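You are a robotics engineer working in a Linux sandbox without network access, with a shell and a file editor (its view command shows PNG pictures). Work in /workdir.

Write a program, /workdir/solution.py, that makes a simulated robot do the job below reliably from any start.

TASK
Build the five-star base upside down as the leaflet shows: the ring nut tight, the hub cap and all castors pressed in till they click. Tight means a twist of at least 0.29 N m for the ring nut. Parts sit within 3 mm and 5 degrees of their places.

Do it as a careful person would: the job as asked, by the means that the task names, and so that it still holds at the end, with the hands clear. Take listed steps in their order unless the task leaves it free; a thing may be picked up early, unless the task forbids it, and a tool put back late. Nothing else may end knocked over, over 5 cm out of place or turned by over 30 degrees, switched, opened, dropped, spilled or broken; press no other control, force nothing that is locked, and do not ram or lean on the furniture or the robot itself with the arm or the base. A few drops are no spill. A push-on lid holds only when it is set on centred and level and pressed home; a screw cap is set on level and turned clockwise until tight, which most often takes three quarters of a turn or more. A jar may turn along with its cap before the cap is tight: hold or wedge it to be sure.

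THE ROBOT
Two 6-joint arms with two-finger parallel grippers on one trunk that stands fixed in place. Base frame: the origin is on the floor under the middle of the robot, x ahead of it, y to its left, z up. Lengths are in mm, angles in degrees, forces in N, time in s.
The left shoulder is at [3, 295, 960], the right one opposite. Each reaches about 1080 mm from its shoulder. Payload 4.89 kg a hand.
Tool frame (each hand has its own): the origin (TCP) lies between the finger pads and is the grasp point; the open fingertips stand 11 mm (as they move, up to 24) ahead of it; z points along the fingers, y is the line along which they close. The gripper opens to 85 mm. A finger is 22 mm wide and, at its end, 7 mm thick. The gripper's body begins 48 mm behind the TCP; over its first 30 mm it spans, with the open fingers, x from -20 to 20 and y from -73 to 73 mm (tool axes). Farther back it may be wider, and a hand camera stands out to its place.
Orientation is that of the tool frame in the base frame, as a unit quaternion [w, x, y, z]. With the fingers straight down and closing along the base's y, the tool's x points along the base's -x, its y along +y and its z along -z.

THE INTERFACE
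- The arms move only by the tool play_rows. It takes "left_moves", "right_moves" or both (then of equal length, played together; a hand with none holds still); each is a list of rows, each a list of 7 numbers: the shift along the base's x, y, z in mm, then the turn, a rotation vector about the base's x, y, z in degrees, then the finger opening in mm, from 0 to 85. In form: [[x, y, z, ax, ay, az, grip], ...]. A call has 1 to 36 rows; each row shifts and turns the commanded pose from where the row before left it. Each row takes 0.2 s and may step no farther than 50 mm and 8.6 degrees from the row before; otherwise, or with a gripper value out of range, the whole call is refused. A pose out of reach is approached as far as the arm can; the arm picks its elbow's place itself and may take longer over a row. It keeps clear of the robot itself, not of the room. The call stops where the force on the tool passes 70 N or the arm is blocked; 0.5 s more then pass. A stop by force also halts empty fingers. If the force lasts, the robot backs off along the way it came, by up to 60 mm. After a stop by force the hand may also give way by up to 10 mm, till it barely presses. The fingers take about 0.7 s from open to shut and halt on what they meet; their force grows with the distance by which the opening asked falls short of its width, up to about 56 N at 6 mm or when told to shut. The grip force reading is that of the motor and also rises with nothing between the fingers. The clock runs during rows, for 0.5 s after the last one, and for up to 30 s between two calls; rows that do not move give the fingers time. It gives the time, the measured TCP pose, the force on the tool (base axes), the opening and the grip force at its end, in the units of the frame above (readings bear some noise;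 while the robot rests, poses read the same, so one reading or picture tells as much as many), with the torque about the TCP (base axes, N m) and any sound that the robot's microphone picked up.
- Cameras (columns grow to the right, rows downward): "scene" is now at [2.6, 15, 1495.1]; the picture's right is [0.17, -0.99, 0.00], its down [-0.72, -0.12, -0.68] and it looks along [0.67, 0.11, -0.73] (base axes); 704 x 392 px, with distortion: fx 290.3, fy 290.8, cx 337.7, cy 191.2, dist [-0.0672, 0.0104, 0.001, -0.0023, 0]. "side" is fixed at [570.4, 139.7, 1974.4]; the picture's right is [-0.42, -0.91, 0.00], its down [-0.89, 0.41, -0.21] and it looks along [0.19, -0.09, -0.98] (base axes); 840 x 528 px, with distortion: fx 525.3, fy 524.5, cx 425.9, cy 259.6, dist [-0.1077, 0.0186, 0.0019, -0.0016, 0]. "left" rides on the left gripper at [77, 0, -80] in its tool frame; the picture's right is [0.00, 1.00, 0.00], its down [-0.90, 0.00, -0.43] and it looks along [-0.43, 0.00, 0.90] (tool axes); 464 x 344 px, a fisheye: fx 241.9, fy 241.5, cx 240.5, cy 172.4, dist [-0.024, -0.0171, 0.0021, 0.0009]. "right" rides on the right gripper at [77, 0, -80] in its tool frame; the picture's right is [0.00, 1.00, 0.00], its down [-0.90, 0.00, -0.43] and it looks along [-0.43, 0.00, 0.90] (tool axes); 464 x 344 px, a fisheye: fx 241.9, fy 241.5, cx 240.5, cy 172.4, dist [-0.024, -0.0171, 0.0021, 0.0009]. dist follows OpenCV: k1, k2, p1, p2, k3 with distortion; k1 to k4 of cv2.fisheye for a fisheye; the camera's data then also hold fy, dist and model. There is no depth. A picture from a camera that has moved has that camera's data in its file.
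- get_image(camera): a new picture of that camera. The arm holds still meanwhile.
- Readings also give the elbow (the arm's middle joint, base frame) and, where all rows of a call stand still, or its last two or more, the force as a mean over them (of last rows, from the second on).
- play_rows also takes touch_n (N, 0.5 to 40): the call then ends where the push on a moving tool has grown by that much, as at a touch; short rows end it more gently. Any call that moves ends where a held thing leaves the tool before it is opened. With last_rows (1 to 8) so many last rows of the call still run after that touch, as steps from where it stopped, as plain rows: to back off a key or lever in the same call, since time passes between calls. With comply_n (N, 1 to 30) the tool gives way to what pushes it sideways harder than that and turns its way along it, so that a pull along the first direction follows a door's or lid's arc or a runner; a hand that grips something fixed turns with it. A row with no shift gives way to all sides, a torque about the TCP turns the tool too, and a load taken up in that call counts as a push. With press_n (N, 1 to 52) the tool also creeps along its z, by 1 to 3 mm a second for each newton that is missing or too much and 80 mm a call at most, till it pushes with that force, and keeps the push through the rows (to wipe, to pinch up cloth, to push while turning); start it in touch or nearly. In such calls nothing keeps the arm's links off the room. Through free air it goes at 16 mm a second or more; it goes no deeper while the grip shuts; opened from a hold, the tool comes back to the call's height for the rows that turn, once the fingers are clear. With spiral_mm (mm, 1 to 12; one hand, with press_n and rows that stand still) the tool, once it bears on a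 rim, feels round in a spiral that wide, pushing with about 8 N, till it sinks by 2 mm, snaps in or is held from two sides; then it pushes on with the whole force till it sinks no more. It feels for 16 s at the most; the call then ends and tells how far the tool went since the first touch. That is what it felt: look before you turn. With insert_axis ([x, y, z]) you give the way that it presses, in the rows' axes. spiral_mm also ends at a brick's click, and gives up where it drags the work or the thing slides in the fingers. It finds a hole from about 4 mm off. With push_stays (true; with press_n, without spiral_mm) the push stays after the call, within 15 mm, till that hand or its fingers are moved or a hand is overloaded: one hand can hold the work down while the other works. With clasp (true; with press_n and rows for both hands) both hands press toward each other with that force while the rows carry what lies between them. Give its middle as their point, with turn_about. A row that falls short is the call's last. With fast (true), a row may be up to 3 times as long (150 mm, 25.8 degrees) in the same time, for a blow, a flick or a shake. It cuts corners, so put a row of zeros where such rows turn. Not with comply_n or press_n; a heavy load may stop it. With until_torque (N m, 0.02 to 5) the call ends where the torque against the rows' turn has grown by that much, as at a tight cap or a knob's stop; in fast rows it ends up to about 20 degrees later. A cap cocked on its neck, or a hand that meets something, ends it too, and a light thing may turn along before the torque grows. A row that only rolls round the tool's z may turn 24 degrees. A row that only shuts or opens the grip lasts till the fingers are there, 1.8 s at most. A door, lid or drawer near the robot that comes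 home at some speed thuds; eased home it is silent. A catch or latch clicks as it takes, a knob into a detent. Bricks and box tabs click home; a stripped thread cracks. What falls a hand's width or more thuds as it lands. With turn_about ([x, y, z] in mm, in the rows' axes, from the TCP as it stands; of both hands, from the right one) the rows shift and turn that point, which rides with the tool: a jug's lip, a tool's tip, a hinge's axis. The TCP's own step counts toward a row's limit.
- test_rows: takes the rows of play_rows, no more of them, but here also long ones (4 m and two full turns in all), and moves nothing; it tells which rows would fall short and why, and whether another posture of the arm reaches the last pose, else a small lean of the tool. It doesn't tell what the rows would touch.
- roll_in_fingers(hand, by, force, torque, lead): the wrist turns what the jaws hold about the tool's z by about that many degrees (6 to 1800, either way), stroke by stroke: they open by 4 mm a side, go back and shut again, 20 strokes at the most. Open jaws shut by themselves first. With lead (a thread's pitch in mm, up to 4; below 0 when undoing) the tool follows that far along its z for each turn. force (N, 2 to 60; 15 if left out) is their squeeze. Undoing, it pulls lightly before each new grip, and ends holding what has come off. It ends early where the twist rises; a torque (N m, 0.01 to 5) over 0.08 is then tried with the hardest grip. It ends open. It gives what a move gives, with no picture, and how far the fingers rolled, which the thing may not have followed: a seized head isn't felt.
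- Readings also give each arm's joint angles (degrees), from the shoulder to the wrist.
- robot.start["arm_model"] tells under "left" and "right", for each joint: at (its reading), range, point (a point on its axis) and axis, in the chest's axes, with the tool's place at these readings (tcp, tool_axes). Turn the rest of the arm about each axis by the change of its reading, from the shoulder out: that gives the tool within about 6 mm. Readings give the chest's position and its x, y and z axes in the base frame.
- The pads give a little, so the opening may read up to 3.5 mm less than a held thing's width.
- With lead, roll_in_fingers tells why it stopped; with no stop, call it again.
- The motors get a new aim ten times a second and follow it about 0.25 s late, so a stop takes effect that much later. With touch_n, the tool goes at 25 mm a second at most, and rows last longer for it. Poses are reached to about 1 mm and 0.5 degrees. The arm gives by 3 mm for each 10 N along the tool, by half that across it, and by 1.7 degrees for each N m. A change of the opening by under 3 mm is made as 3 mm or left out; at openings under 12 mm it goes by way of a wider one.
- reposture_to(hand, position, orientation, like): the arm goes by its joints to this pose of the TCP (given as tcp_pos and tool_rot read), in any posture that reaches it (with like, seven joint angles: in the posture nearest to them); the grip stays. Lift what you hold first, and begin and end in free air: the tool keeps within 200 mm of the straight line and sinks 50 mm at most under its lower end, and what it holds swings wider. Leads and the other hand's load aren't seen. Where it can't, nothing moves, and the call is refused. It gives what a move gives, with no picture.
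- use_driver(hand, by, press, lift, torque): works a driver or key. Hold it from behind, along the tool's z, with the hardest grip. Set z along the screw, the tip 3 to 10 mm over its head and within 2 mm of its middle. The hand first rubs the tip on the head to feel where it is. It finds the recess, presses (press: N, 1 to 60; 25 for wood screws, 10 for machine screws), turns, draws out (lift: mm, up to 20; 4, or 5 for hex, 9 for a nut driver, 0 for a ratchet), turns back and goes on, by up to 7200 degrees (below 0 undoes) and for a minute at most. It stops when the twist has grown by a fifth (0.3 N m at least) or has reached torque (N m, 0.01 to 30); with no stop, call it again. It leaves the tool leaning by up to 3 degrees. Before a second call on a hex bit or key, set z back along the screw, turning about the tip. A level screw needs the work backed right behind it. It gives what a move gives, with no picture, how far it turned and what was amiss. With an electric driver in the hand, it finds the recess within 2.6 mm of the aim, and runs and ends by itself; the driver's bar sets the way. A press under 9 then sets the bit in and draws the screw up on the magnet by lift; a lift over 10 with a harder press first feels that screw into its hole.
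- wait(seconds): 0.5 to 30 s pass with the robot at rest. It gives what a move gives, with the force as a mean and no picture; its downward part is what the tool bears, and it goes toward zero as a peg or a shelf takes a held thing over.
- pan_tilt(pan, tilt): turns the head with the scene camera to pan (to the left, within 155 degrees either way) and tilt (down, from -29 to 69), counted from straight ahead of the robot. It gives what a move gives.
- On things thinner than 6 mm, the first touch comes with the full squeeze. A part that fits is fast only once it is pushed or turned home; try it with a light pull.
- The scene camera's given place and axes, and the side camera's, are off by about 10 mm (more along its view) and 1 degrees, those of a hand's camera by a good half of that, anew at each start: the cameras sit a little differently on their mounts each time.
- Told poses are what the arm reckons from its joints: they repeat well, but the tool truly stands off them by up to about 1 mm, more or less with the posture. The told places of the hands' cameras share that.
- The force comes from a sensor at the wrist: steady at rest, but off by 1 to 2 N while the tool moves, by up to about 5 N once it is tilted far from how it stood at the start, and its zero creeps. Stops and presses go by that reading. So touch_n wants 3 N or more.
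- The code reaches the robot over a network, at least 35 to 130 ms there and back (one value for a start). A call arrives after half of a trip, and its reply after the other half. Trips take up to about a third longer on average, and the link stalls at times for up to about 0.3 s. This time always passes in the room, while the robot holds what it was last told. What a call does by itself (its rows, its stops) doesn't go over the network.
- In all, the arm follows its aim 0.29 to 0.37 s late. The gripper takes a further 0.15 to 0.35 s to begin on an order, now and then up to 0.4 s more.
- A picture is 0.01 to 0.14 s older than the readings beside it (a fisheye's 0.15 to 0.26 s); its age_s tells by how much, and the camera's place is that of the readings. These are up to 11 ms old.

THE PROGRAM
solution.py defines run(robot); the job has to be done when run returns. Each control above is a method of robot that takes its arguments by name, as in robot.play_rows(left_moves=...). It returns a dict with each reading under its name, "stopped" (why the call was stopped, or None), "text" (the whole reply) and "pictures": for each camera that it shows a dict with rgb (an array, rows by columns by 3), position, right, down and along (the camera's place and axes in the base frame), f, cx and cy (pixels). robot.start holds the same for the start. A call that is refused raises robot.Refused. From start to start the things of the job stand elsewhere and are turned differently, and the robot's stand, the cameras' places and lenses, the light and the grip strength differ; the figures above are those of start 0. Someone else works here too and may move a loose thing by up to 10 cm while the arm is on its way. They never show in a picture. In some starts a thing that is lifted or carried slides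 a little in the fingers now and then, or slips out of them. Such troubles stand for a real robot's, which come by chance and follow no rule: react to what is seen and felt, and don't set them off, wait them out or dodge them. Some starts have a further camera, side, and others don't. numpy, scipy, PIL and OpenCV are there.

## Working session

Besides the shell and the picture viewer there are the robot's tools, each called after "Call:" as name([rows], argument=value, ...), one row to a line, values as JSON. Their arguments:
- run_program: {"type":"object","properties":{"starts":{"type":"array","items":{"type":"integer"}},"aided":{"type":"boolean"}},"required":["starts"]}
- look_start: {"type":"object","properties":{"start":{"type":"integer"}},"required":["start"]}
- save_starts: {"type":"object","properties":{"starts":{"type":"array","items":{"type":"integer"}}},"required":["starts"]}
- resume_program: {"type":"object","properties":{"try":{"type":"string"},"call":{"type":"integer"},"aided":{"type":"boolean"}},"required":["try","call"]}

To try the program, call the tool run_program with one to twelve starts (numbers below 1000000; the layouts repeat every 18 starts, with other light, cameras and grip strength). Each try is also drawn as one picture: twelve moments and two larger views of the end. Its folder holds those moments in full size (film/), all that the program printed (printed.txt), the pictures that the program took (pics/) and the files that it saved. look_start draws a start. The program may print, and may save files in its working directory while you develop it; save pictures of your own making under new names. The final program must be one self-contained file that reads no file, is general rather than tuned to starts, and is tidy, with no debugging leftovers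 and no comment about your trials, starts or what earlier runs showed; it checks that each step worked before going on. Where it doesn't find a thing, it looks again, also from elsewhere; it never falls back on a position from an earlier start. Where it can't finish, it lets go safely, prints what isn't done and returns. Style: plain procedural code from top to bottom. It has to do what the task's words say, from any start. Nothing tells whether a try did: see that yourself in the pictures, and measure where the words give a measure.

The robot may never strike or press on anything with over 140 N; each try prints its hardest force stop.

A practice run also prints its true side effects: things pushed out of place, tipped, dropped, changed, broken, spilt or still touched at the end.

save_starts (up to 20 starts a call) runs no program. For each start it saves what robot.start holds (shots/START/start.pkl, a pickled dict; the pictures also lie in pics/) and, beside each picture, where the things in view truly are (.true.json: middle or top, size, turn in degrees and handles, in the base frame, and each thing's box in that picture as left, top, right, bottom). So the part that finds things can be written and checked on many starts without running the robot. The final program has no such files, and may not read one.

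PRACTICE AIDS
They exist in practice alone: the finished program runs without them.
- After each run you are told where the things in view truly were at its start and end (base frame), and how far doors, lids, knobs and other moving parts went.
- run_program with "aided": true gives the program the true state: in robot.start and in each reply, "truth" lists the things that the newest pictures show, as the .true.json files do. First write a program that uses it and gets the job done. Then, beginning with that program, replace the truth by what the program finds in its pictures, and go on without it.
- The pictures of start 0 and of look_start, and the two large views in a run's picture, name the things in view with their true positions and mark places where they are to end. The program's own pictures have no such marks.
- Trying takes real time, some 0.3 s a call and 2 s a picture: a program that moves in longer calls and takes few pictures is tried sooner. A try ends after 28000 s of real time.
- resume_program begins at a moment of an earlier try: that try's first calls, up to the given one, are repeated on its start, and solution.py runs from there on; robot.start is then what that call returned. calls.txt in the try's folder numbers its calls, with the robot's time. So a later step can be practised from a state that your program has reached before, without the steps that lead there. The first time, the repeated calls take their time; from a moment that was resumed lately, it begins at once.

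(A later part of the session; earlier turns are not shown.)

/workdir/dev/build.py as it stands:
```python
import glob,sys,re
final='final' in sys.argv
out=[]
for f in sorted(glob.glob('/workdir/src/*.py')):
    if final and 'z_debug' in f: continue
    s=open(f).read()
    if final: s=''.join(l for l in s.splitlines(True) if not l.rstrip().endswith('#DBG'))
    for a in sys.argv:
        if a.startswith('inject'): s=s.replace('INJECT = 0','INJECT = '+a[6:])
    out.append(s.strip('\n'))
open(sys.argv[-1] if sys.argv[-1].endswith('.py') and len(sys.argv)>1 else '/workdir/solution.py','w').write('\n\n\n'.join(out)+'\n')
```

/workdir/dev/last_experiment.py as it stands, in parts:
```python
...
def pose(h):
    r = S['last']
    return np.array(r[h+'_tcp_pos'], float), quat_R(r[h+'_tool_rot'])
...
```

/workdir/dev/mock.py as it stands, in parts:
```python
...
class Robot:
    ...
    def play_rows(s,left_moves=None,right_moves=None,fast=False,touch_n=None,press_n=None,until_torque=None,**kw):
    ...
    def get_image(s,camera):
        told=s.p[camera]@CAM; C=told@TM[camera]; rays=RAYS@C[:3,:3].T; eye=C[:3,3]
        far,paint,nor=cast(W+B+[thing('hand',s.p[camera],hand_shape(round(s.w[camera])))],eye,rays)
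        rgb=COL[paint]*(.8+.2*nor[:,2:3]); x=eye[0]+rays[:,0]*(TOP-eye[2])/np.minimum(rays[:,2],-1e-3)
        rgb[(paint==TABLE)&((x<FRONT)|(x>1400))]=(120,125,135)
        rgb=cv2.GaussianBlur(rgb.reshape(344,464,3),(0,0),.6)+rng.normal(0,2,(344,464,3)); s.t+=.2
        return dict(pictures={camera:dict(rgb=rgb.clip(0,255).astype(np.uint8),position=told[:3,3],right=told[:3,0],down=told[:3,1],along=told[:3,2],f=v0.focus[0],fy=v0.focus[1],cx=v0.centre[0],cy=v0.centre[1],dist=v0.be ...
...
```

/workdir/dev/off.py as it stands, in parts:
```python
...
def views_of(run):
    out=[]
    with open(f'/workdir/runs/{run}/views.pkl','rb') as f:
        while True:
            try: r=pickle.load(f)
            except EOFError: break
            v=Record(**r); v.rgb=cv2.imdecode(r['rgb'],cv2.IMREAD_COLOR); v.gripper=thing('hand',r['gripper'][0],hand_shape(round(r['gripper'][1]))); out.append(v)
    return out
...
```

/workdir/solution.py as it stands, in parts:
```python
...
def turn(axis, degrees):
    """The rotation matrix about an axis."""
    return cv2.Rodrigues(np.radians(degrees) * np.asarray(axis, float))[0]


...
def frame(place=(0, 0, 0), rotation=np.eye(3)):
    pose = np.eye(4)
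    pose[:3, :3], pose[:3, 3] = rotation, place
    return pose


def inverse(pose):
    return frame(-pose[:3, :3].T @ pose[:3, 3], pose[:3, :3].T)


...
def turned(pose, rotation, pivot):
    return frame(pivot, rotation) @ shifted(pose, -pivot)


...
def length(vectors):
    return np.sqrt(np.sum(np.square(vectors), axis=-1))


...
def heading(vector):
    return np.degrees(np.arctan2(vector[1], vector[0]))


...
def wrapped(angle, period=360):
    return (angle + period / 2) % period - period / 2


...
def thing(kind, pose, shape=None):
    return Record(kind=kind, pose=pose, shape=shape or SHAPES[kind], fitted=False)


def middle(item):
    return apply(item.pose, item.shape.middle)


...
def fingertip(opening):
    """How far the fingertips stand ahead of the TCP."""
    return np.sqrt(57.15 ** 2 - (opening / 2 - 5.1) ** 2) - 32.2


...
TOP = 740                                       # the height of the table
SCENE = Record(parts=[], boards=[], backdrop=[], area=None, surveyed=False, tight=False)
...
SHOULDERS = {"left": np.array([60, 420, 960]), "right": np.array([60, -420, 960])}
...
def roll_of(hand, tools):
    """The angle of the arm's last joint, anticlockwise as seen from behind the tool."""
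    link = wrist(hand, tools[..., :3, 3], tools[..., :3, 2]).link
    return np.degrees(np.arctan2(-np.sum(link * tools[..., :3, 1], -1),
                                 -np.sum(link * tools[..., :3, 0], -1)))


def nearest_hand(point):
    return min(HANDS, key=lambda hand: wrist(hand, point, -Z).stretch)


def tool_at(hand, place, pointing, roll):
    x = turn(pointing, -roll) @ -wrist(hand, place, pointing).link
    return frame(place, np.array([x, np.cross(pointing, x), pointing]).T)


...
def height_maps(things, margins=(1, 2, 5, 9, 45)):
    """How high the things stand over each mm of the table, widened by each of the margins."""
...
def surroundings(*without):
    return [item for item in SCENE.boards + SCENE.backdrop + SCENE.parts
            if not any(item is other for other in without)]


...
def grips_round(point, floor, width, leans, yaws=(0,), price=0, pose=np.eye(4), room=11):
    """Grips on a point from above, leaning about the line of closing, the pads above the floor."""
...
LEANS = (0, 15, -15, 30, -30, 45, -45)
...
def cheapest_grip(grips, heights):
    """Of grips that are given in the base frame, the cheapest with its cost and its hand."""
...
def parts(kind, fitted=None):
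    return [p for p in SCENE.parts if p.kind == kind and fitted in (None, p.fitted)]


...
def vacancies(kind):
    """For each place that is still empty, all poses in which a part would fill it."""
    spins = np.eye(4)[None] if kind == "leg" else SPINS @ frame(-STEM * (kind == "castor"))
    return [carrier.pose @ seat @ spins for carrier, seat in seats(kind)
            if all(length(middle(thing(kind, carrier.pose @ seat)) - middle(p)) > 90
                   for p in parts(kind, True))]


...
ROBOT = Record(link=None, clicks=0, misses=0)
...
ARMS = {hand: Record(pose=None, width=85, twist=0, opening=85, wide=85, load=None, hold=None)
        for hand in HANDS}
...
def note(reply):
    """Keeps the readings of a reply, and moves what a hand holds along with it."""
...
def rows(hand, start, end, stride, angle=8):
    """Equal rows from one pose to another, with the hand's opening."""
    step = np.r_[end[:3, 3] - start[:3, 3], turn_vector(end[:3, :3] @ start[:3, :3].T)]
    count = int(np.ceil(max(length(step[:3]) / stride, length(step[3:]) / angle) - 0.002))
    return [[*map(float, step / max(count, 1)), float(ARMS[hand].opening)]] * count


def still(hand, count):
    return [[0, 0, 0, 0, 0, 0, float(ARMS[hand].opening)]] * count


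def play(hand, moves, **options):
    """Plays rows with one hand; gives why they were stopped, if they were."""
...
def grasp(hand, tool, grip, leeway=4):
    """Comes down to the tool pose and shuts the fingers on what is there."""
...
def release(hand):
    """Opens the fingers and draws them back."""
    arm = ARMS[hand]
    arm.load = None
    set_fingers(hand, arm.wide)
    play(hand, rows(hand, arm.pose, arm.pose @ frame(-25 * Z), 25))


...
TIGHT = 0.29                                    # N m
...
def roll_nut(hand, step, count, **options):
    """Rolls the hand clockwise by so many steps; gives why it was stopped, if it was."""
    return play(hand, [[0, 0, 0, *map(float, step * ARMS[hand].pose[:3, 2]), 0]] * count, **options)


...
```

```bash
cd /workdir; cat src/d_planning.py
```

```text
# ---------------------------------------------------------------------------------- planning

DOWN = np.diag([-1.0, 1, -1])
SPINS = np.array([frame(rotation=turn(Z, yaw)) for yaw in range(0, 360, 15)])
CORNER = np.array([350, -850])                  # where the height maps begin
SHOULDERS = {"left": np.array([60, 420, 960]), "right": np.array([60, -420, 960])}
MISSES = []                                     # tool poses that aren't to be tried again
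LENS, SIGHT = np.array([77, 0, -80]), np.array([-0.43, 0, 0.903])   # the camera on the tool


def wrist(hand, place, pointing):
    """The joints of the wrist, from the tool inwards, its middle link, the arm's stretch and
    the room that is left before the arm folds up or nears the other shoulder."""
    shoulder = SHOULDERS[hand]
    side = np.sign(shoulder[1])
    outer = place - 242 * pointing
    away = outer - shoulder
    azimuth = (np.arctan2(away[..., 1], away[..., 0])
               + side * np.arcsin(np.minimum(134 / length(away[..., :2]), 1)))
    across = np.stack([-np.sin(azimuth), np.cos(azimuth), 0 * azimuth], -1)
    link = unit(np.cross(pointing, across))
    inner = outer - 100 * link
    forearm = inner + 134 * side * across
    joints = [outer, inner, (inner + forearm) / 2, forearm, 0.85 * forearm + 0.15 * shoulder]
    joints, stretch = np.stack(joints, -2), length(forearm - shoulder)
    room = np.minimum(stretch - 190, length(joints - shoulder * (1, -1, 1)).min(-1) - 320)
    return Record(joints=joints, link=link, stretch=stretch, room=room)


def roll_of(hand, tools):
    """The angle of the arm's last joint, anticlockwise as seen from behind the tool."""
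    link = wrist(hand, tools[..., :3, 3], tools[..., :3, 2]).link
    return np.degrees(np.arctan2(-np.sum(link * tools[..., :3, 1], -1),
                                 -np.sum(link * tools[..., :3, 0], -1)))


def nearest_hand(point):
    return min(HANDS, key=lambda hand: wrist(hand, point, -Z).stretch)


def tool_at(hand, place, pointing, roll):
    x = turn(pointing, -roll) @ -wrist(hand, place, pointing).link
    return frame(place, np.array([x, np.cross(pointing, x), pointing]).T)


def in_reach(hand, tools, rise=0):
    arm = wrist(hand, tools[..., :3, 3] + rise * Z, tools[..., :3, 2])
    return ((arm.stretch < 808) & (arm.room > 0) & (abs(roll_of(hand, tools)) < 168)
            & (tools[..., 2, 2] < -0.48))


@lru_cache
def hand_points(opening, width):
    """Points on the fingers, open and on a thing of that width, on the gripper and the camera."""
    points = [(x, y, -50) for x in (-20, 0, 20) for y in (-14, 0, 14)]
    points += [(x, y, z) for x in (62, 77, 92) for y in (-14, 14) for z in (-72, -108)]
    points += [(x, y, -72) for x, y in circle(38)[::3]]
    points += [(x, y, z) for x, y in circle(50)[::3] for z in (-100, -120, -145, -180)]
    for side, half in product((1, -1), (opening / 2, width / 2)):
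        tip = fingertip(2 * half)
        points += [(x, side * (half + y), tip) for x in (-11, -4, 4, 11) for y in (0, 7.5)]
        points += [(x, side * (half + y), tip - z) for x in (-11, 11)
                   for y, z in ((0, 13), (10, 13), (0, 26), (13, 26))]
        points += [(x, side * (half + y), tip - z) for x in (-18, 0, 18)
                   for y, z in ((0, 42), (16, 42), (32, 46))]
        points += [(x, side * y, tip - z) for x in (-14, 0, 14)     # the knuckles stay wide
                   for y, z in ((half / 2 + 50, 70), (68, 94))]
    return np.array(points)


def height_maps(things, margins=(1, 2, 5, 9, 45)):
    """How high the things stand over each mm of the table, widened by each of the margins."""
    heights = {margin: np.full((1000, 1900), TOP, np.uint16) for margin in margins}
    for block in sorted(blocks(things), key=lambda points: points[:, 2].max()):
        hull = cv2.convexHull(np.round(block[:, 1::-1] - CORNER[::-1]).astype(np.int32))
        for margin, image in heights.items():
            cv2.fillConvexPoly(image, hull, round(block[:, 2].max()))
            cv2.polylines(image, [hull], True, round(block[:, 2].max()), 2 * margin)
    return heights


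def sunk(heights, points):
    """How far the lowest of each set of points lies under a height map; below 0 if clear."""
    cells = np.clip(points[..., :2] + 0.5 - CORNER, 0, np.array(heights.shape) - 1).astype(np.int32)
    return np.max(heights[cells[..., 0], cells[..., 1]] - points[..., 2], axis=-1)


def carried(poses, points):
    return points @ np.swapaxes(poses[..., :3, :3], -1, -2) + poses[..., None, :3, 3]


def surroundings(*without):
    return [item for item in SCENE.boards + SCENE.backdrop + SCENE.parts
            if not any(item is other for other in without)]


def hand_costs(hand, tools, points, heights, rise=70):
    """How awkward each tool pose is; endless where the arm can't take it or rise from it."""
    costs = np.full(tools.shape[:-2], np.inf)
    able = in_reach(hand, tools) & in_reach(hand, tools, rise)
    tools = tools[able]
    arm, points = wrist(hand, tools[:, :3, 3], tools[:, :3, 2]), carried(tools, points)
    cost = (4 * (1 + tools[:, 2, 2]) + (roll_of(hand, tools) / 170) ** 2
            + ramp(arm.stretch, 770, 808) + 2 * ramp(-tools[:, 2, 0], 0.2, 0.8))
    for margin, price in ((1, np.inf), (2, 8), (5, 2), (9, 0.7)):
        cost[sunk(heights[margin], points) > -1] += price
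    cost[sunk(heights[45], arm.joints - 60 * Z) > 0] = np.inf
    for miss in MISSES:
        seen = inverse(miss) @ tools
        cost += 10 * ((length(seen[:, :3, 3]) < 25) & (seen[:, 2, 2] > 0.85)
                      & (abs(seen[:, 1, 1]) > 0.95))
    costs[able] = cost
    return costs


def viewpoint(hand, point, like, distance):
    """A pose, turned much like the one given, from which the hand's camera looks at a point."""
    outward = turn(Z, heading(point - SHOULDERS[hand]))
    tools = []
    for lean, yaw in product(range(0, 61, 6), range(0, 360, 15)):
        rotation = outward @ turn(Y, -lean) @ outward.T @ turn(Z, yaw) @ DOWN
        tools.append(frame(point - rotation @ (LENS + distance * SIGHT), rotation))
    tools = np.array(tools)
    unlike = np.arccos(np.clip((np.sum(tools[:, :3, :3] * like, (1, 2)) - 1) / 2, -1, 1))
    slant = ramp(tools[:, 2, :3] @ SIGHT, -0.85, -0.4)
    heights, points = height_maps(surroundings()), hand_points(85, 85) + 10 * Z
    for rise in (0, 30, 60, 100):
        costs = hand_costs(hand, frame(rise * Z) @ tools, points, heights, 0) + 3 * (unlike + slant)
        if np.isfinite(costs.min()):
            return shifted(tools[np.argmin(costs)], rise * Z)
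    return None


def grips_round(point, floor, width, leans, yaws=(0,), price=0, pose=np.eye(4), room=11):
    """Grips on a point from above, leaning about the line of closing, the pads above the floor."""
    grips, height = [], point[2] - floor
    for yaw, lean in product(yaws, leans):
        rotation, slant = turn(Z, yaw) @ turn(Y, -lean) @ DOWN, np.radians(abs(lean))
        inset = min(height / (2 * np.sin(slant) + 1e-9), 11)
        depth = min((height - inset * np.sin(slant)) / np.cos(slant), 15.5)
        place = point - rotation @ (np.sign(lean) * (11 - inset), 0, fingertip(width) - depth)
        grips.append(Record(pose=pose @ frame(place, rotation), width=width, opening=width + room,
                            price=price))
    return grips


def leg_grips():
    """Across the beam from above, best near its middle, and from each other face."""
    grips = [grip for x, price in ((88, 0), (62, 1), (120, 3), (165, 6), (15, 6))
             for yaw, extra in ((0, 0), (180, 3))
             for grip in grips_round((x, 0, 22), 9, round(2 * rail(x)) - 4 * (x < 30), LEANS,
                                     (yaw,), price + extra)]
    for roll, x in product((90, -90, 180), (100, 60, 140)):
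        face = frame((0, 0, 14.9), turn(X, roll))
        grips += grips_round((x, 0, 9), 2.5, 29, (0, 25, -25), (0, 180), abs(x - 100) / 20, face)
    return grips


def castor_grips():
    """Across the wheels' faces or their treads, from the side of the treads or of a face."""
    grips = (grips_round((0, 0, 0), -20, 44, (0, 15, 30, 45), (180,))
             + grips_round((0, 0, 0), -20, 44, (-15, -30, -45), (180,), 2)   # the stem is hidden
             + grips_round((0, 0, 0), -20, 44, LEANS, (0,), 4))
    # Square to the stem, one pad bears on the stem's boss, which holds less surely than a tread.
    for spin, x, width, price in ((-23, 0, 50, 0), (0, 1.7, 54, 6)):
        across = partial(grips_round, width=width, yaws=(90, -90), room=65 - width)
        pose = frame(rotation=turn(Y, spin))
        for lean, extra in ((45, 0), (-45, 2)):
            grips += across((x, 0, 0), -17, leans=(lean,), price=price + extra, pose=pose)
        for face, (height, floor, extra) in product(FACES, ((4, -11, 0), (16, 4, 3))):
            grips += across((x, 0, height), floor, leans=LEANS[:5], price=price + extra,
                            pose=pose @ face)
    for face in FACES:      # along the stem, with one pad on the flat rib beside the boss
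        grips += grips_round((0, 0, 4), -11, 55, LEANS[:3], (90, -90), 0.5,
                             frame((-5, 0, -2.5), turn(Y, -90)) @ face, 12)
    for spin in range(60, 301, 15):
        grips += grips_round((0, 0, 0), -8, 44, (0,), (0, 180), 3, frame(rotation=turn(Y, spin)))
    for face in FACES:      # at other yaws the boss stands out, so these take the upper wheel
        grips += grips_round((0, 0, 18), 9, 52, (0,), range(0, 360, 30), 5, face)
        grips += grips_round((0, 0, 19), 10, 52, (20, -20, 35, -35), (0, 45, 135, 180, 225, 315),
                             7, face)
    for y in (17, -17):     # on its treads with the hood up, by one wheel and the hood's edge
        grips += grips_round((-1.6, y, 0), -6, 52, LEANS[5:], (90, -90), 5,
                             frame(rotation=turn(Y, -110)))
    return grips


LEANS = (0, 15, -15, 30, -30, 45, -45)
FACES = (AXLE, FLIP @ AXLE)                     # have z up where a castor lies on a wheel
LYING = frame(rotation=turn(Y, 78.6))           # has z up where a bush lies on its side
GRIPS = {
    "hub": grips_round((0, 0, 58), 42, 34, LEANS[:5], range(0, 360, 15)),
    "leg": leg_grips(),
    "plate": grips_round((0, 0, 15.5), 5.5, 50, LEANS),
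    "nut": grips_round((0, 0, 14.5), 3, 55, LEANS),
    "cap": (grips_round((0, 0, 19.5), 11.5, 37, LEANS)
            + grips_round((0, 0, -1.5), -9.5, 20, (45, -45, 58, -58), pose=FLIP)
            + grips_round((0, 0, -11.5), -19, 37, (45, -45, 58, -58), price=1, pose=FLIP)),
    "bush": (grips_round((0, 0, 24.5), 15, 24, (0, 15, 30, 45))
             + grips_round((0, 0, 24.5), 15, 24, (-15, -30, -45), price=2)  # the shank is hidden
             + grips_round((0, 0, -8), -18, 16, LEANS, pose=FLIP)
             + grips_round((-22, 0, 4.6), -5, 24, (0, 20, -20, 40, -40), (0, 180), 1, LYING)
             + grips_round((-2, 0, 0.6), -5, 16, (-50,), (0,), 1, LYING)
             + grips_round((-2, 0, 0.6), -5, 16, (50,), (180,), 1, LYING)
             + grips_round((-13.5, 0, 3), -4, 27, (0,), (90, -90), 3, frame(rotation=turn(Y, 90)))),
    "castor": castor_grips(),
}
# How far from lying flat a part may be let go; it then tips over the rest of the way.
TIPS = {"leg": 35, "bush": 35, "cap": 24}


def pinches(item):
    """Grips on a part however it lies, along level lines on which it is wider than round about."""
    grips, grid = [], lattice(0 * X, item.shape.radius, 4)[..., [0, 2, 1]]
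    for yaw in range(0, 180, 10):
        pose = frame(middle(item), turn(Z, yaw))
        points, sides = apply(pose, grid).reshape(-1, 3), []
        for eye in apply(pose, np.array([9000 * Y, -9000 * Y])):
            side = length(points - eye) - cast([item], eye, unit(points - eye))[0]
            sides.append(np.float32(side).reshape(grid.shape[:2]))
        widest = [side > cv2.dilate(side, np.ones((5, 5)), anchor=(1, 2)) - 1.5 for side in sides]
        usable = widest[0] & widest[1] & (sides[0] + sides[1] < 72)
        for point, near, far in zip(grid[usable], sides[0][usable], sides[1][usable]):
            grips += grips_round(point + (near - far) / 2 * Y, point[2] - 6, round(near + far),
                                 (0, 25, -25), (0, 180), length(point) / 6, pose)
    return grips


def cheapest_grip(grips, heights):
    """Of grips that are given in the base frame, the cheapest with its cost and its hand."""
    def cost(hand, grip):
        points = hand_points(grip.opening, grip.opening)
        return grip.price + hand_costs(hand, grip.pose[None], points, heights)[0]
    return min(((cost(hand, grip), hand, grip) for hand, grip in product(HANDS, grips)),
               key=first, default=(np.inf, None, None))


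def same_poses(kind, pose):
    """The poses in which a part looks as it does in this one."""
    if kind not in ROUND:
        return pose[None]
    y = unit(np.cross(Z + 0.01 * X, pose[:3, 2]))
    return frame(pose[:3, 3], np.array([np.cross(y, pose[:3, 2]), y, pose[:3, 2]]).T) @ SPINS


def grip_costs(kind, poses, heights):
    """The cost of each hand (first axis) on a part in each of the poses with each grip (last)."""
    def cost(hand, grip):
        points = hand_points(grip.opening, grip.width)
        return grip.price + hand_costs(hand, poses @ grip.pose, points, heights)
    return np.array([np.stack([cost(hand, grip) for grip in GRIPS[kind]], -1) for hand in HANDS])


def free_spots(heights):
    """The spots of the bare table between the boards that have most room round them."""
    free = np.uint8(heights[1] == TOP)
    free[:int(SCENE.area[0, 0] - CORNER[0])] = 0
    left, right = (int(board.pose[1, 3] - CORNER[1]) for board in SCENE.boards)
    free[:, left:] = free[:, :right] = 0
    room, spots = cv2.distanceTransform(free, cv2.DIST_L2, 5), []
    for _ in range(7):
        row, column = np.unravel_index(np.argmax(room), room.shape)
        spots.append(np.array([*(CORNER + (row, column)), TOP], float))
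        cv2.circle(room, (int(column), int(row)), 80, 0, -1)
    return spots


def has_room(item, heights):
    return sunk(heights[9], apply(item.pose, skin(item))) < 1


def stopovers(kind, heights):
    """Ways to lay a part down on free spots: for each, its poses at rest, then tipped both ways."""
    poses = []
    for spot, (lean, _) in product(free_spots(heights), RESTS[kind][:2 if kind in ROUND else 4]):
        tip = TIPS.get(kind, 0) * (kind == "leg" or lean.any())
        for yaw in range(0, 360, 30) if kind not in ROUND or lean.any() else [0]:
            flat, *tipped = (resting(kind, turn(Z, yaw) @ turn(lean + roll * X, 1), spot)
                             for roll in (0, tip, -tip))
            if has_room(flat, heights):
                ways = [flat.pose] + [shifted(t.pose, 4 * Z) for t in tipped if kind in TIPS]
                poses.append([same_poses(kind, pose) for pose in ways])
    return np.array(poses)


def plan(item, goals, stops):
    """For each hand and grip, the cost of getting a part into one of the goal poses, and where
    to take it first if it may be laid down and taken anew so many times on the way."""
    kind, heights = item.kind, height_maps(surroundings(item))
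    # A bush is let go above its seat, where the fingertips meet the leg, and slides home.
    costs = grip_costs(kind, frame(8 * Z * (kind == "bush")) @ goals, heights)
    costs[:, (goals[:, None] @ [grip.pose for grip in GRIPS[kind]])[..., 2, 2] > -0.63] = np.inf
    loose = height_maps([p for p in SCENE.parts if not p.fitted and p is not item], (2,))[2]
    costs[:, sunk(loose, carried(goals, skin(item))) > 2] = np.inf
    if kind == "castor":        # once fitted, it stands in the way of taking others close by
        for other in parts(kind, False):
            near = length((goals[:, :3, 3] - middle(other))[:, :2]) < 125
            costs[:, near] += 12 * (other is not item)
    ahead, targets, direct = costs.min(1), goals[costs.argmin(1)], np.ones(costs[:, 0].shape, bool)
    rests = stopovers(kind, heights) if stops else []
    if len(rests):
        costs = grip_costs(kind, rests, heights)        # by hand, rest, tip, spin and grip
        costs[:, :, 1:] += 3
        for _ in range(stops):
            onward = (costs[:, :, 0] + ahead[:, None, None]).min((0, 2, 3))
            through = (costs + onward[:, None, None, None] + 6).reshape(2, -1, costs.shape[-1])
            better = through.min(1) < ahead
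            targets[better] = rests.reshape(-1, 4, 4)[through.argmin(1)][better]
            ahead, direct = np.minimum(ahead, through.min(1)), direct & ~better
    return Record(ahead=ahead, targets=targets, direct=direct)


def choose(item, way):
    """The cheapest hand and grip to take a part with, given the way on from there."""
    poses = same_poses(item.kind, item.pose)
    costs = grip_costs(item.kind, poses, height_maps(surroundings(item))) + way.ahead[:, None]
    hand, pose, grip = np.unravel_index(np.argmin(costs), costs.shape)
    return Record(cost=costs.min(), item=item, hand=HANDS[hand], pose=poses[pose],
                  grip=GRIPS[item.kind][grip], target=way.targets[hand, grip],
                  direct=way.direct[hand, grip])


def handiest(items, goals):
    """The cheapest choice for any of the parts; stopovers count only where none is easy."""
    for stops in (0, 2):
        choice = min((choose(item, plan(item, goals, stops)) for item in items),
                     key=attrgetter("cost"))
        if choice.cost < 8:
            break
    trace("choice", choice.hand, round(choice.cost, 1), choice.direct, [g is choice.grip for g in GRIPS[choice.item.kind]].index(True), say(choice.item))  #DBG
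    return choice


def parts(kind, fitted=None):
    return [p for p in SCENE.parts if p.kind == kind and fitted in (None, p.fitted)]


def forget(item):
    SCENE.parts = [p for p in SCENE.parts if p is not item]


def seats(kind):
    """The places for a kind of part: what carries each, and where on that it lies."""
    if kind == "bush":
        return [(leg, frame((SOCKET, 0, 9.8))) for leg in parts("leg", True)]
    if kind == "castor":
        return [(bush, frame(4.9 * Z)) for bush in parts("bush", True)]
    if kind == "leg":
        return [(hub, frame(spoke @ X * PIN, spoke)) for hub in parts("hub") for spoke in STAR]
    return [(hub, frame({"plate": 29.8, "nut": 54, "cap": 62.8}[kind] * Z)) for hub in parts("hub")]


def nearest_seat(kind, pose):
    return min(seats(kind), key=lambda pair: length((pair[0].pose @ pair[1] - pose)[:3, 3]))


def vacancies(kind):
    """For each place that is still empty, all poses in which a part would fill it."""
    spins = np.eye(4)[None] if kind == "leg" else SPINS @ frame(-STEM * (kind == "castor"))
    return [carrier.pose @ seat @ spins for carrier, seat in seats(kind)
            if all(length(middle(thing(kind, carrier.pose @ seat)) - middle(p)) > 90
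                   for p in parts(kind, True))]


def building_site(hub):
    """The pose of the hub that leaves most room for the star and is within easiest reach; once
    it is set down, it stays unless it gains much by a move."""
    heights = height_maps(surroundings(hub, *parts("leg")), (3, 6, 14, 25, 40))
    front, between = SCENE.area[0, 0], np.mean([board.pose[1, 3] for board in SCENE.boards])
    sites = np.array([hub.pose] + [
        frame((front + x, between + y, TOP), turn(Z, heading(hub.pose[:3, 0]) + yaw))
        for x, y, yaw in product(range(130, 320, 10), range(-80, 90, 10), range(-36, 36, 4))])
    beam = np.array([(x, y, 0) for x in (60, 90, 120, 150, 180, 205, 229, 243) for y in (-14, 14)])
    star = carried(sites[:, None], np.array([beam @ spoke.T for spoke in STAR]))
    sockets = carried(sites, np.array([spoke @ X * (PIN + SOCKET) for spoke in STAR]))
    costs = sum(price * (sunk(heights[margin], star) > 5).sum(1)
                for margin, price in zip(heights, (30, 8, 3, 1.5, 0.5)))
    overhang = front - sockets[..., 0]
    costs += np.sum(ramp(overhang, -15, 15) + 10 * ramp(overhang, 15, 70), 1)
    costs += np.sum(ramp(length((sockets - SHOULDERS["right"])[..., :2]), 880, 1040), 1)
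    costs += 8 * ramp(length((sites[:, :3, 3] - SHOULDERS["left"])[:, :2]), 780, 900)
    taken = height_maps(surroundings(*base(), hub), (6,))[6]
    costs[1:] += 100 * (sunk(taken, carried(sites[1:], skin(hub))) > 5)
    if hub.fitted:
        costs[1:] += 20 + length(sockets[1:] - sockets[0]).max(1) / 15
    return sites[np.argmin(costs)]
```

```bash
cd /workdir; cp -r src tmp/src_v20; cat > dev/x_tight.py <<'EOF'
def truth_now(tag):
    T = {}
    for cam in ("scene",):
        r = ROBOT.link.get_image(camera=cam)
        for t in r.get("truth", []): T[(t["name"], tuple(t["centre"]))] = t
    T = list(T.values())
    hubs = [t for t in T if "hub" in t["name"]]
    if not hubs: print(tag, "no hub", [t["name"] for t in T]); return T
    h = hubs[0]; c = np.array(h["centre"]); out = []
    for t in sorted((t for t in T if "leg" in t["name"]), key=lambda t: heading(np.array(t["centre"]) - c)):
        d = np.array(t["centre"]) - c
        out.append("%.1f/%.0f" % (wrapped(heading(d) - h["yaw"] - 90, 72), wrapped(t["yaw"] - h["yaw"] - 90, 36)))
    print(tag, "hub", h["centre"], h["yaw"], "legs dir/yaw", *out, "plate", [(t["centre"], t["yaw"]) for t in T if "plate" in t["name"]])
    return T
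def run(robot):
    ROBOT.link = robot; note(robot.start)
    for arm in ARMS.values(): arm.opening = arm.wide = 85
    T = truth_now("start")
    h = [t for t in T if "hub" in t["name"]][0]
    hub = thing("hub", frame([*h["centre"][:2], TOP], turn(Z, h["yaw"] + 90))); hub.fitted = True
    SCENE.parts = [hub]
    for kind, poses in [("leg", p) for p in vacancies("leg")] + [("plate", vacancies("plate")[0]), ("nut", vacancies("nut")[0])]:
        it = thing(kind, poses[0]); it.fitted = True; SCENE.parts.append(it)
    place = hub.pose[:3, 3] + (50.5 + fingertip(55)) * Z; hand = nearest_hand(place); arm = ARMS[hand]
    for k in range(6):
        grasp(hand, tool_at(hand, place, -Z, 156), Record(width=55, opening=70))
        truth_now("gripped %d" % k)
        snug = roll_nut(hand, 8.5, 36, press_n=8, until_torque=0.18)
        truth_now("rolled %d" % k)
        if snug:
            twist = 0
            for force in (20, 20, 20, 25, 30, 35, 40):
                roll_nut(hand, 0.75, 2, press_n=force)
                play(hand, still(hand, 3), press_n=force)
                twist = max(twist, arm.twist - arm.idle_twist)
                truth_now("twist %.2f roll %.1f" % (arm.twist - arm.idle_twist, roll_of(hand, arm.pose)))
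                if twist > 1.8 * TIGHT: break
        release(hand)
        truth_now("released %d" % k)
        if snug: break
EOF
python3 dev/build.py && cat dev/x_tight.py >> solution.py
```

```text
(no output)
```

Call:
resume_program(try="025_start83", call=159, aided=true)

```text
start 83: the program ran to its end; ended at 388 s after 43 calls; force stops 0; side effects: none; picture: runs/026_start83/film.png
truly, at the start (base frame, mm): star base hub middle [918.0, 152.0, 777.0], turned -75.0 degrees; star base leg middle [809.0, 730.0, 764.0], turned 0.0 degrees; castor bush middle [730.0, -139.0, 762.0], turned 65.0 degrees; star base leg middle [809.0, 668.0, 764.0], turned 0.0 degrees; castor bush middle [898.0, -91.0, 753.0], turned -105.0 degrees; star base leg middle [809.0, 606.0, 764.0], turned 0.0 degrees; castor bush middle [707.0, -197.0, 753.0], turned 67.0 degrees; star base leg middle [809.0, 544.0, 764.0], turned 0.0 degrees; castor bush middle [808.0, -317.0, 762.0], turned -104.0 degrees; star base leg middle [809.0, 482.0, 764.0], turned 0.0 degrees; castor bush middle [735.0, -432.0, 750.0], turned -165.0 degrees; clamp plate middle [1020.0, 688.0, 758.0], turned -90.0 degrees; soft tread castor middle [800.0, -49.0, 762.0], turned 22.0 degrees; soft tread castor middle [831.0, -121.0, 771.0], turned -117.0 degrees; soft tread castor middle [823.0, -418.0, 768.0], turned 57.0 degrees; soft tread castor middle [971.0, -73.0, 762.0], turned 125.0 degrees
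truly, at the end (base frame, mm): star base hub middle [822.0, 183.0, 777.0], turned -86.0 degrees; star base leg middle [707.0, 253.0, 755.0], turned 149.0 degrees; castor bush middle [730.0, -139.0, 762.0], turned 65.0 degrees; star base leg middle [955.0, 194.0, 755.0], turned 5.0 degrees; castor bush middle [898.0, -91.0, 753.0], turned -105.0 degrees; star base leg middle [719.0, 96.0, 755.0], turned -139.0 degrees; castor bush middle [707.0, -197.0, 753.0], turned 67.0 degrees; star base leg middle [853.0, 314.0, 755.0], turned 77.0 degrees; castor bush middle [808.0, -317.0, 762.0], turned -104.0 degrees; star base leg middle [871.0, 59.0, 755.0], turned -68.0 degrees; castor bush middle [735.0, -432.0, 750.0], turned -165.0 degrees; clamp plate middle [821.0, 183.0, 779.0], turned 140.0 degrees; soft tread castor middle [800.0, -49.0, 762.0], turned 22.0 degrees; soft tread castor middle [831.0, -121.0, 771.0], turned -117.0 degrees; soft tread castor middle [823.0, -418.0, 768.0], turned 57.0 degrees; soft tread castor middle [971.0, -73.0, 762.0], turned 125.0 degrees
start hub [821.0, 183.0, 777.0] -86.0 legs dir/yaw 0.5/1 -0.0/0 0.7/1 0.7/0 0.7/1 plate [([820.0, 183.0, 779.0], 140.0)]
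gripped 0 hub [821.0, 183.0, 777.0] -86.0 legs dir/yaw 0.5/1 -0.0/0 0.7/1 0.7/0 0.7/1 plate [([820.0, 183.0, 779.0], 140.0)]
rolled 0 hub [821.0, 183.0, 777.0] -86.0 legs dir/yaw 0.5/1 -0.0/0 0.7/1 0.7/0 0.7/1 plate [([820.0, 183.0, 779.0], 140.0)]
released 0 hub [821.0, 183.0, 777.0] -86.0 legs dir/yaw 0.5/1 -0.0/0 0.7/1 0.7/0 0.7/1 plate [([820.0, 183.0, 779.0], 140.0)]
gripped 1 hub [821.0, 183.0, 777.0] -86.0 legs dir/yaw 0.5/1 -0.0/0 0.7/1 0.7/0 0.7/1 plate [([820.0, 183.0, 779.0], 140.0)]
rolled 1 hub [821.0, 183.0, 777.0] -86.0 legs dir/yaw 0.5/1 -0.0/0 0.7/1 0.7/1 0.7/1 plate [([820.0, 183.0, 779.0], 140.0)]
released 1 hub [821.0, 183.0, 777.0] -86.0 legs dir/yaw 0.5/1 -0.0/0 0.7/1 0.7/1 0.7/1 plate [([820.0, 183.0, 779.0], 140.0)]
gripped 2 hub [821.0, 183.0, 777.0] -86.0 legs dir/yaw 0.5/1 -0.0/0 0.7/1 0.7/1 0.7/1 plate [([820.0, 183.0, 779.0], 140.0)]
rolled 2 hub [821.0, 183.0, 777.0] -86.0 legs dir/yaw 0.5/1 -0.0/0 0.7/1 0.7/1 0.7/1 plate [([820.0, 183.0, 779.0], 140.0)]
released 2 hub [821.0, 183.0, 777.0] -86.0 legs dir/yaw 0.5/1 -0.0/0 0.7/1 0.7/1 0.7/1 plate [([820.0, 183.0, 779.0], 140.0)]
gripped 3 hub [821.0, 183.0, 777.0] -86.0 legs dir/yaw 0.5/1 -0.0/0 0.7/1 0.7/1 0.7/1 plate [([820.0, 183.0, 779.0], 140.0)]
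rolled 3 hub [821.0, 183.0, 777.0] -86.0 legs dir/yaw 0.5/1 -0.0/0 0.7/1 0.3/1 0.7/1 plate [([821.0, 183.0, 779.0], 140.0)]
twist 0.08 roll -10.1 hub [821.0, 183.0, 777.0] -86.0 legs dir/yaw 0.5/1 -0.0/0 0.7/1 0.3/1 0.4/1 plate [([821.0, 183.0, 779.0], 140.0)]
twist 0.54 roll -11.0 hub [822.0, 183.0, 777.0] -86.0 legs dir/yaw 0.2/1 -0.4/0 0.7/1 0.7/1 0.7/1 plate [([821.0, 183.0, 779.0], 140.0)]
released 3 hub [822.0, 183.0, 777.0] -86.0 legs dir/yaw 0.2/1 -0.4/0 0.7/1 0.7/1 0.7/1 plate [([821.0, 183.0, 779.0], 140.0)]
```

```bash
cd /workdir; cat > tmp/y1.py <<'EOF'
exec(open('dev/off.py').read())
for run in sorted(glob.glob('runs/024_*')):
    V=views_of(run[5:]); out=[]; last=None; y0=None
    for i,v in enumerate(V):
        hub=[p for p in v.parts if p[0]=='hub' and p[2]]
        if not hub: continue
        n=(sum(p[0]=='leg' and p[2] for p in v.parts), sum(p[0] in('plate','nut','cap') and p[2] for p in v.parts), sum(p[0]=='bush' and p[2] for p in v.parts)==5)
        y=heading(hub[0][1][:3,0]); y0=y if y0 is None else y0
        if n!=last: out.append('%d%d:%.2f'%(n[0],n[1],wrapped(y-y0,72)))
        last=n
    legs=[p[1] for p in v.parts if p[0]=='leg']
    print(run[9:],'%.1f'%y0,*out,'end %.2f'%wrapped(y-y0,72),'legs',*['%.1f'%wrapped(heading(l[:3,0])-y0,72) for l in legs])
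EOF
python3 tmp/y1.py; sed -n 55,135p runs/024_start70/log.txt | cut -c1-170
```

```text
start67 12.0 00:0.00 10:0.25 20:0.25 30:0.38 40:0.17 50:0.31 51:0.14 52:0.14 53:0.18 53:1.22 end 0.95 legs 0.9 1.0 1.2 1.0 1.0
start68 9.0 00:0.00 10:0.10 20:0.03 30:0.12 40:0.30 50:0.37 51:0.26 52:0.28 53:0.20 53:0.52 end 0.54 legs 0.3 0.6 0.2 0.6 0.8
start69 76.2 00:0.00 10:-1.24 20:-0.03 30:0.36 40:0.38 50:0.55 51:0.36 52:0.34 53:0.36 53:0.70 end 0.02 legs -0.4 -0.4 0.0 0.1 0.7
start70 18.2 00:0.00 10:0.16 20:0.39 30:0.61 40:0.32 50:0.52 51:0.44 52:0.45 53:0.44 53:0.40 end -0.22 legs -0.5 -0.0 0.2 -0.4 -0.6
start71 80.5 00:0.00 10:-0.58 20:-0.38 30:0.01 40:-0.07 50:0.26 51:0.09 52:0.11 53:-0.00 53:0.21 end 0.21 legs 0.6 0.4 0.1 -0.6 0.2
start72 6.2 00:0.00 10:-0.00 20:0.12 30:0.06 40:0.19 50:0.26 51:0.18 52:0.16 53:0.08 53:0.01 end -0.03 legs -0.0 0.3 -0.0 0.4 0.2
start73 10.6 00:0.00 10:0.04 20:0.18 30:-0.34 40:-0.01 50:-0.28 51:-0.31 52:-0.28 53:-0.37 53:1.38 end 0.39 legs 1.3 0.5 0.7 0.3 1.0
start74 71.0 00:0.00 10:-0.07 20:-0.02 30:0.10 40:0.07 50:0.22 51:0.11 52:0.11 53:0.12 53:-0.37 end -0.98 legs -1.2 -1.0 -1.1 -0.7 -0.9
start76 -3.0 00:0.00 10:-0.03 20:-0.12 30:0.01 40:-0.12 50:-0.09 51:-0.15 52:-0.19 53:-0.33 53:-1.03 end -1.00 legs -0.9 -1.3 -0.1 -1.0 -0.4
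start78 12.9 00:0.00 10:0.25 20:0.22 30:0.29 40:0.10 50:0.26 51:0.19 52:0.12 53:0.18 53:0.11 end -0.13 legs -0.3 0.1 -0.2 0.1 0.4
start79 0.5 00:0.00 10:-0.48 20:-0.09 30:-0.43 40:0.18 50:0.01 51:-0.00 52:-0.04 53:-0.01 53:-0.01 end -0.07 legs -0.2 0.5 0.2 -0.2 -0.5
start84 5.9 00:0.00 10:-0.11 20:0.12 30:-0.03 40:-0.13 50:-0.08 51:-0.17 52:-0.16 53:-0.16 53:0.50 end -0.13 legs 0.3 -0.1 0.5 -0.0 0.4
  49.9    search 0 0.85 bush [ 635.3 -300.   753.6] z[-0. -0.  1.] yaw 0.2
  49.9    search 0 0.84 cap [826.8 393.6 750.5] z[ 0. -0.  1.] yaw -0.1
  49.9 stock {'hub': 1, 'plate': 1, 'leg': 5, 'castor': 5, 'nut': 1, 'bush': 5, 'cap': 1}
  49.9 choice left 0.0 True 110 hub [872.8 180.8 776.7] z[-0. -0.  1.] yaw 30.2
  83.0    . l 12 [873.9 179.  854.6] lean 0 roll -38 F [0.1 0.2 0.7] Mz 0.02 w 85.1  
  83.0    view 16 left
  85.2    . l 7 [879.2 181.  845.7] lean 0 roll 7 F [-0.1 -0.3  0.4] Mz 0.02 w 85.1  
  85.2    view 17 left
  85.2 inspect 0.84 hub [872.7 180.7 776.7] z[-0.  0.  1.] yaw 30.2 moved [-0.2 -0.1 -0. ] [-0.   0.1  0. ]
  85.2 choice left 0.0 True 110 hub [872.7 180.7 776.7] z[-0.  0.  1.] yaw 30.2
  87.7    . l 6 [873.1 181.2 839.3] lean 0 roll 7 F [0.1 0.  1. ] Mz 0.01 w 45.2  
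  89.9    . l 8 touch_=5 [872.7 180.1 806.7] lean 0 roll 7 F [0.2 0.3 0.6] Mz 0.02 w 45.2  
  91.8    . l 1 [872.5 180.7 806.6] lean 0 roll 8 F [0.3 0.1 0.5] Mz 0.01 w 34.0  
  94.5    . l 10 [773.7 185.3 826.7] lean 0 roll -4 F [ 0.   0.1 -7.1] Mz 0.01 w 34.0  
  96.7    . l 9 touch_=5 [773.8 185.9 806.9] lean 1 roll -4 F [ 0.5  0.1 -7.4] Mz 0.01 w 34.0 the force on the tool changed by as much 
  97.9    . l 1 [773.8 185.9 807.2] lean 1 roll -4 F [0.1 0.1 0. ] Mz 0.01 w 44.9  
  98.8    . l 1 [773.6 184.9 831.7] lean 1 roll -4 F [ 0.4  0.2 -0.1] Mz 0.0 w 44.9  
 101.3    . l 9 [775.7 186.9 855.5] lean 0 roll 53 F [0.1 0.1 0.9] Mz 0.02 w 84.8  
 101.3    view 18 left
 103.7    . l 8 [779.  185.1 845.6] lean 0 roll -7 F [0.  0.6 0.7] Mz 0.03 w 84.8  
 103.7    view 19 left
 103.7 inspect 0.85 hub [774.1 185.6 776.7] z[-0. -0.  1.] yaw 18.2 moved [ 0.  -0.4 -0. ] [ 0.  -0.  -0.2]
 103.7 choice left 0.0 True 0 leg [738.2 481.6 763.9] z[ 0. -0.  1.] yaw -0.1
 108.5    . l 10 [739.3 483.2 842.4] lean 0 roll 28 F [0.2 0.  0.5] Mz 0.02 w 84.8  
 108.5    view 20 left
 111.1    . l 9 [744.5 480.9 832.4] lean 0 roll -16 F [ 0.2 -0.3  0.8] Mz 0.01 w 84.8  
 111.1    view 21 left
 111.1 inspect 0.88 leg [738.  481.  763.9] z[ 0. -0.  1.] yaw -0.0 moved [-0.1 -0.6 -0. ] [-0. -0.  0.]
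 111.1 choice left 0.0 True 0 leg [738.  481.  763.9] z[ 0. -0.  1.] yaw -0.0
 113.4    . l 5 [725.7 481.5 808. ] lean 0 roll -17 F [0.  0.  0.6] Mz 0.01 w 39.3  
 115.5    . l 7 touch_=5 [725.8 481.5 782.3] lean 0 roll -17 F [-0.1 -0.1  0.6] Mz 0.02 w 39.3  
 116.7    . l 1 [725.8 481.5 781.9] lean 0 roll -17 F [0.3 0.3 0.7] Mz 0.0 w 28.1  
 121.0    . l 18 [890.2 224.3 810.3] lean 0 roll 22 F [ 0.3  0.2 -1.2] Mz 0.01 w 28.1  
 121.0    view 22 left
 121.0 hold 0.8 moved [-0.1  0.4  1.1] [ 0.  -0.1  0. ]
 121.0 base 0.79 11 moved [-0.1  0.1 -0. ] [0.  0.  0.2]
 121.0 carrier 0.8 moved [-0.  0. -0.] [0. 0. 0.]
 124.3    . l 10 [889.5 224.2 794.8] lean 0 roll 23 F [ 0.4  0.1 -1.5] Mz 0.02 w 28.1  
 127.0    . l 10 touch_=5 [890.3 224.3 773.1] lean 0 roll 23 F [ 0.1  0.  -0.1] Mz 0.03 w 28.1 the force on the tool changed by as much 
 127.0 left -0.7 [ 0.3 -0.2]
 128.3    . l 1 [890.2 224.3 773.1] lean 0 roll 23 F [ 0.  -0.2  0.7] Mz 0.02 w 39.3  
 129.2    . l 1 [889.8 224.3 797.3] lean 0 roll 23 F [ 0.   0.2 -0.4] Mz 0.0 w 39.3  
 131.5    . l 5 [908.  230.2 825. ] lean 0 roll 19 F [ 0.  -0.3  0.6] Mz 0.01 w 85.1  
 131.5    view 23 left
 131.5 base 0.9 11 moved [0.1 0.  0. ] [-0. -0. -0.]
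 131.5 confirm 0.91 moved [-0.  -0.5 -0.5] [-0.   0.   0.2]
 131.5 choice left 0.1 True 0 leg [738.2 543.6 763.9] z[0. 0. 1.] yaw 0.1
 136.1    . l 11 [739.6 543.9 842.1] lean 0 roll 23 F [0.3 0.  0.9] Mz 0.0 w 85.1  
 136.1    view 24 left
 138.4    . l 8 [744.2 544.3 832.5] lean 0 roll -21 F [0.2 0.1 0.5] Mz 0.03 w 85.1  
 138.4    view 25 left
 138.4 inspect 0.88 leg [738.1 542.9 763.9] z[ 0. -0.  1.] yaw -0.0 moved [-0.  -0.4 -0. ] [ 0.   0.  -0.1]
 138.4 choice left 0.1 True 0 leg [738.1 542.9 763.9] z[ 0. -0.  1.] yaw -0.0
 140.7    . l 5 [725.4 542.8 808.4] lean 1 roll -22 F [0.5 0.  0.6] Mz 0.02 w 38.9  
 142.8    . l 7 touch_=5 [726.  543.1 782. ] lean 0 roll -22 F [ 0.3 -0.2  0.5] Mz 0.02 w 38.9  
 144.2    . l 1 [725.9 543.1 782. ] lean 0 roll -22 F [ 0.3 -0.3  0.4] Mz 0.01 w 28.1  
 149.5    . l 23 [847.7  86.8 809.3] lean 0 roll -40 F [ 0.1 -0.3 -1.7] Mz 0.02 w 28.1  
 149.5    view 26 left
 149.5 hold 0.93 moved [-0.6 -0.3  1. ] [ 0.  -0.2 -0.3]
 149.5 base 0.9 11 moved [ 0.2  0.1 -0. ] [0.  0.  0.1]
 149.5 carrier 0.75 moved [-0.   0.1 -0. ] [0.  0.  0.1]
 152.9    . l 10 [846.5  88.2 794.8] lean 0 roll -40 F [ 0.3 -0.1 -1.7] Mz 0.01 w 28.1  
 155.7    . l 11 touch_=5 [847.9  88.4 773.2] lean 0 roll -39 F [-0.3  0.3  0.8] Mz 0.0 w 28.1 the force on the tool changed by as much 
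 155.7 left -0.6 [0.9 0.3]
 157.2    . l 1 [847.9  88.4 773.2] lean 0 roll -39 F [ 0.1 -0.3  0.4] Mz 0.01 w 39.3  
 158.0    . l 1 [847.4  88.8 797.8] lean 0 roll -40 F [ 0.2  0.  -0.2] Mz 0.01 w 39.3  
 160.4    . l 5 [857.   71.7 824.4] lean 0 roll -45 F [-0.1 -0.1 -0.5] Mz 0.01 w 85.1  
 160.4    view 27 left
 160.4 base 0.86 11 moved [-0.3 -0.2 -0. ] [0. 0. 0.]
 160.4 confirm 0.95 moved [ 0.1  0.1 -0.7] [ 0.1 -0.1  0.2]
 160.4 choice left 0.3 True 0 leg [738.2 605.5 763.9] z[0. 0. 1.] yaw 0.0
 165.4    . l 14 [739.6 606.8 842.1] lean 0 roll 19 F [0.2 0.1 0.4] Mz 0.02 w 85.1  
 165.4    view 28 left
 167.8    . l 8 [744.6 605.5 832.8] lean 0 roll -26 F [ 0.4 -0.1  0.5] Mz 0.01 w 85.1  
 167.8    view 29 left
 167.8 inspect 0.88 leg [738.3 605.1 763.9] z[ 0. -0.  1.] yaw 0.0 moved [ 0.1 -0.3 -0. ] [ 0.  0. -0.]
 167.8 choice left 0.3 True 0 leg [738.3 605.1 763.9] z[ 0. -0.  1.] yaw 0.0
 170.8    . l 5 [726.6 604.9 808.9] lean 0 roll -27 F [ 0.2 -0.1  0.3] Mz 0.02 w 38.9  
 172.9    . l 7 touch_=5 [725.7 605.  781.8] lean 0 roll -27 F [0.2 0.1 0.4] Mz 0.02 w 38.9  
 174.2    . l 1 [725.6 605.  781.8] lean 0 roll -27 F [-0.2 -0.2  1.1] Mz 0.03 w 28.1  
 179.6    . l 23 [772.4 307.4 809.1] lean 0 roll 89 F [ 0.1  0.1 -1.6] Mz 0.03 w 28.1  
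```

```bash
cd /workdir; cat >> dev/x_tight.py <<'EOF'
    vernier(hub, hand)
def vernier(hub, hand):
    leg = min(parts("leg"), key=lambda p: length(middle(p) - SHOULDERS[hand]))
    grips = grips_round((150, 0, 22), 9, 26, LEANS[:5], (0, 180), pose=leg.pose, room=24)
    cost, hand, grip = cheapest_grip(grips, height_maps(surroundings(leg))); arm = ARMS[hand]
    truth_raw("before")
    grasp(hand, grip.pose, grip); start = arm.pose
    truth_raw("pinched")
    for k in list(range(1, 26)):
        goal = turned(start, turn(Z, 0.2 * k), hub.pose[:3, 3])
        step = turned(start, turn(Z, 0.2 * (k - 1)), hub.pose[:3, 3])
        r = ROBOT.link.play_rows(**{hand + "_moves": rows(hand, step, goal, 5)}); note(r)
        truth_raw("%.2f F %s Mz %.2f" % (heading((arm.pose @ inverse(start))[:3, 0]), np.array(r[hand + "_ft_force"]), arm.twist))
    release(hand)
def truth_raw(tag):
    T = ROBOT.link.get_image(camera="scene").get("truth", [])
    print(tag, "|", *["%s %.0f,%.0f:%.0f" % (t["name"][-3:], *t["centre"][:2], t["yaw"]) for t in T if "star" in t["name"] or "plate" in t["name"]])
EOF
python3 dev/build.py && cat dev/x_tight.py >> solution.py
```

```text
(no output)
```

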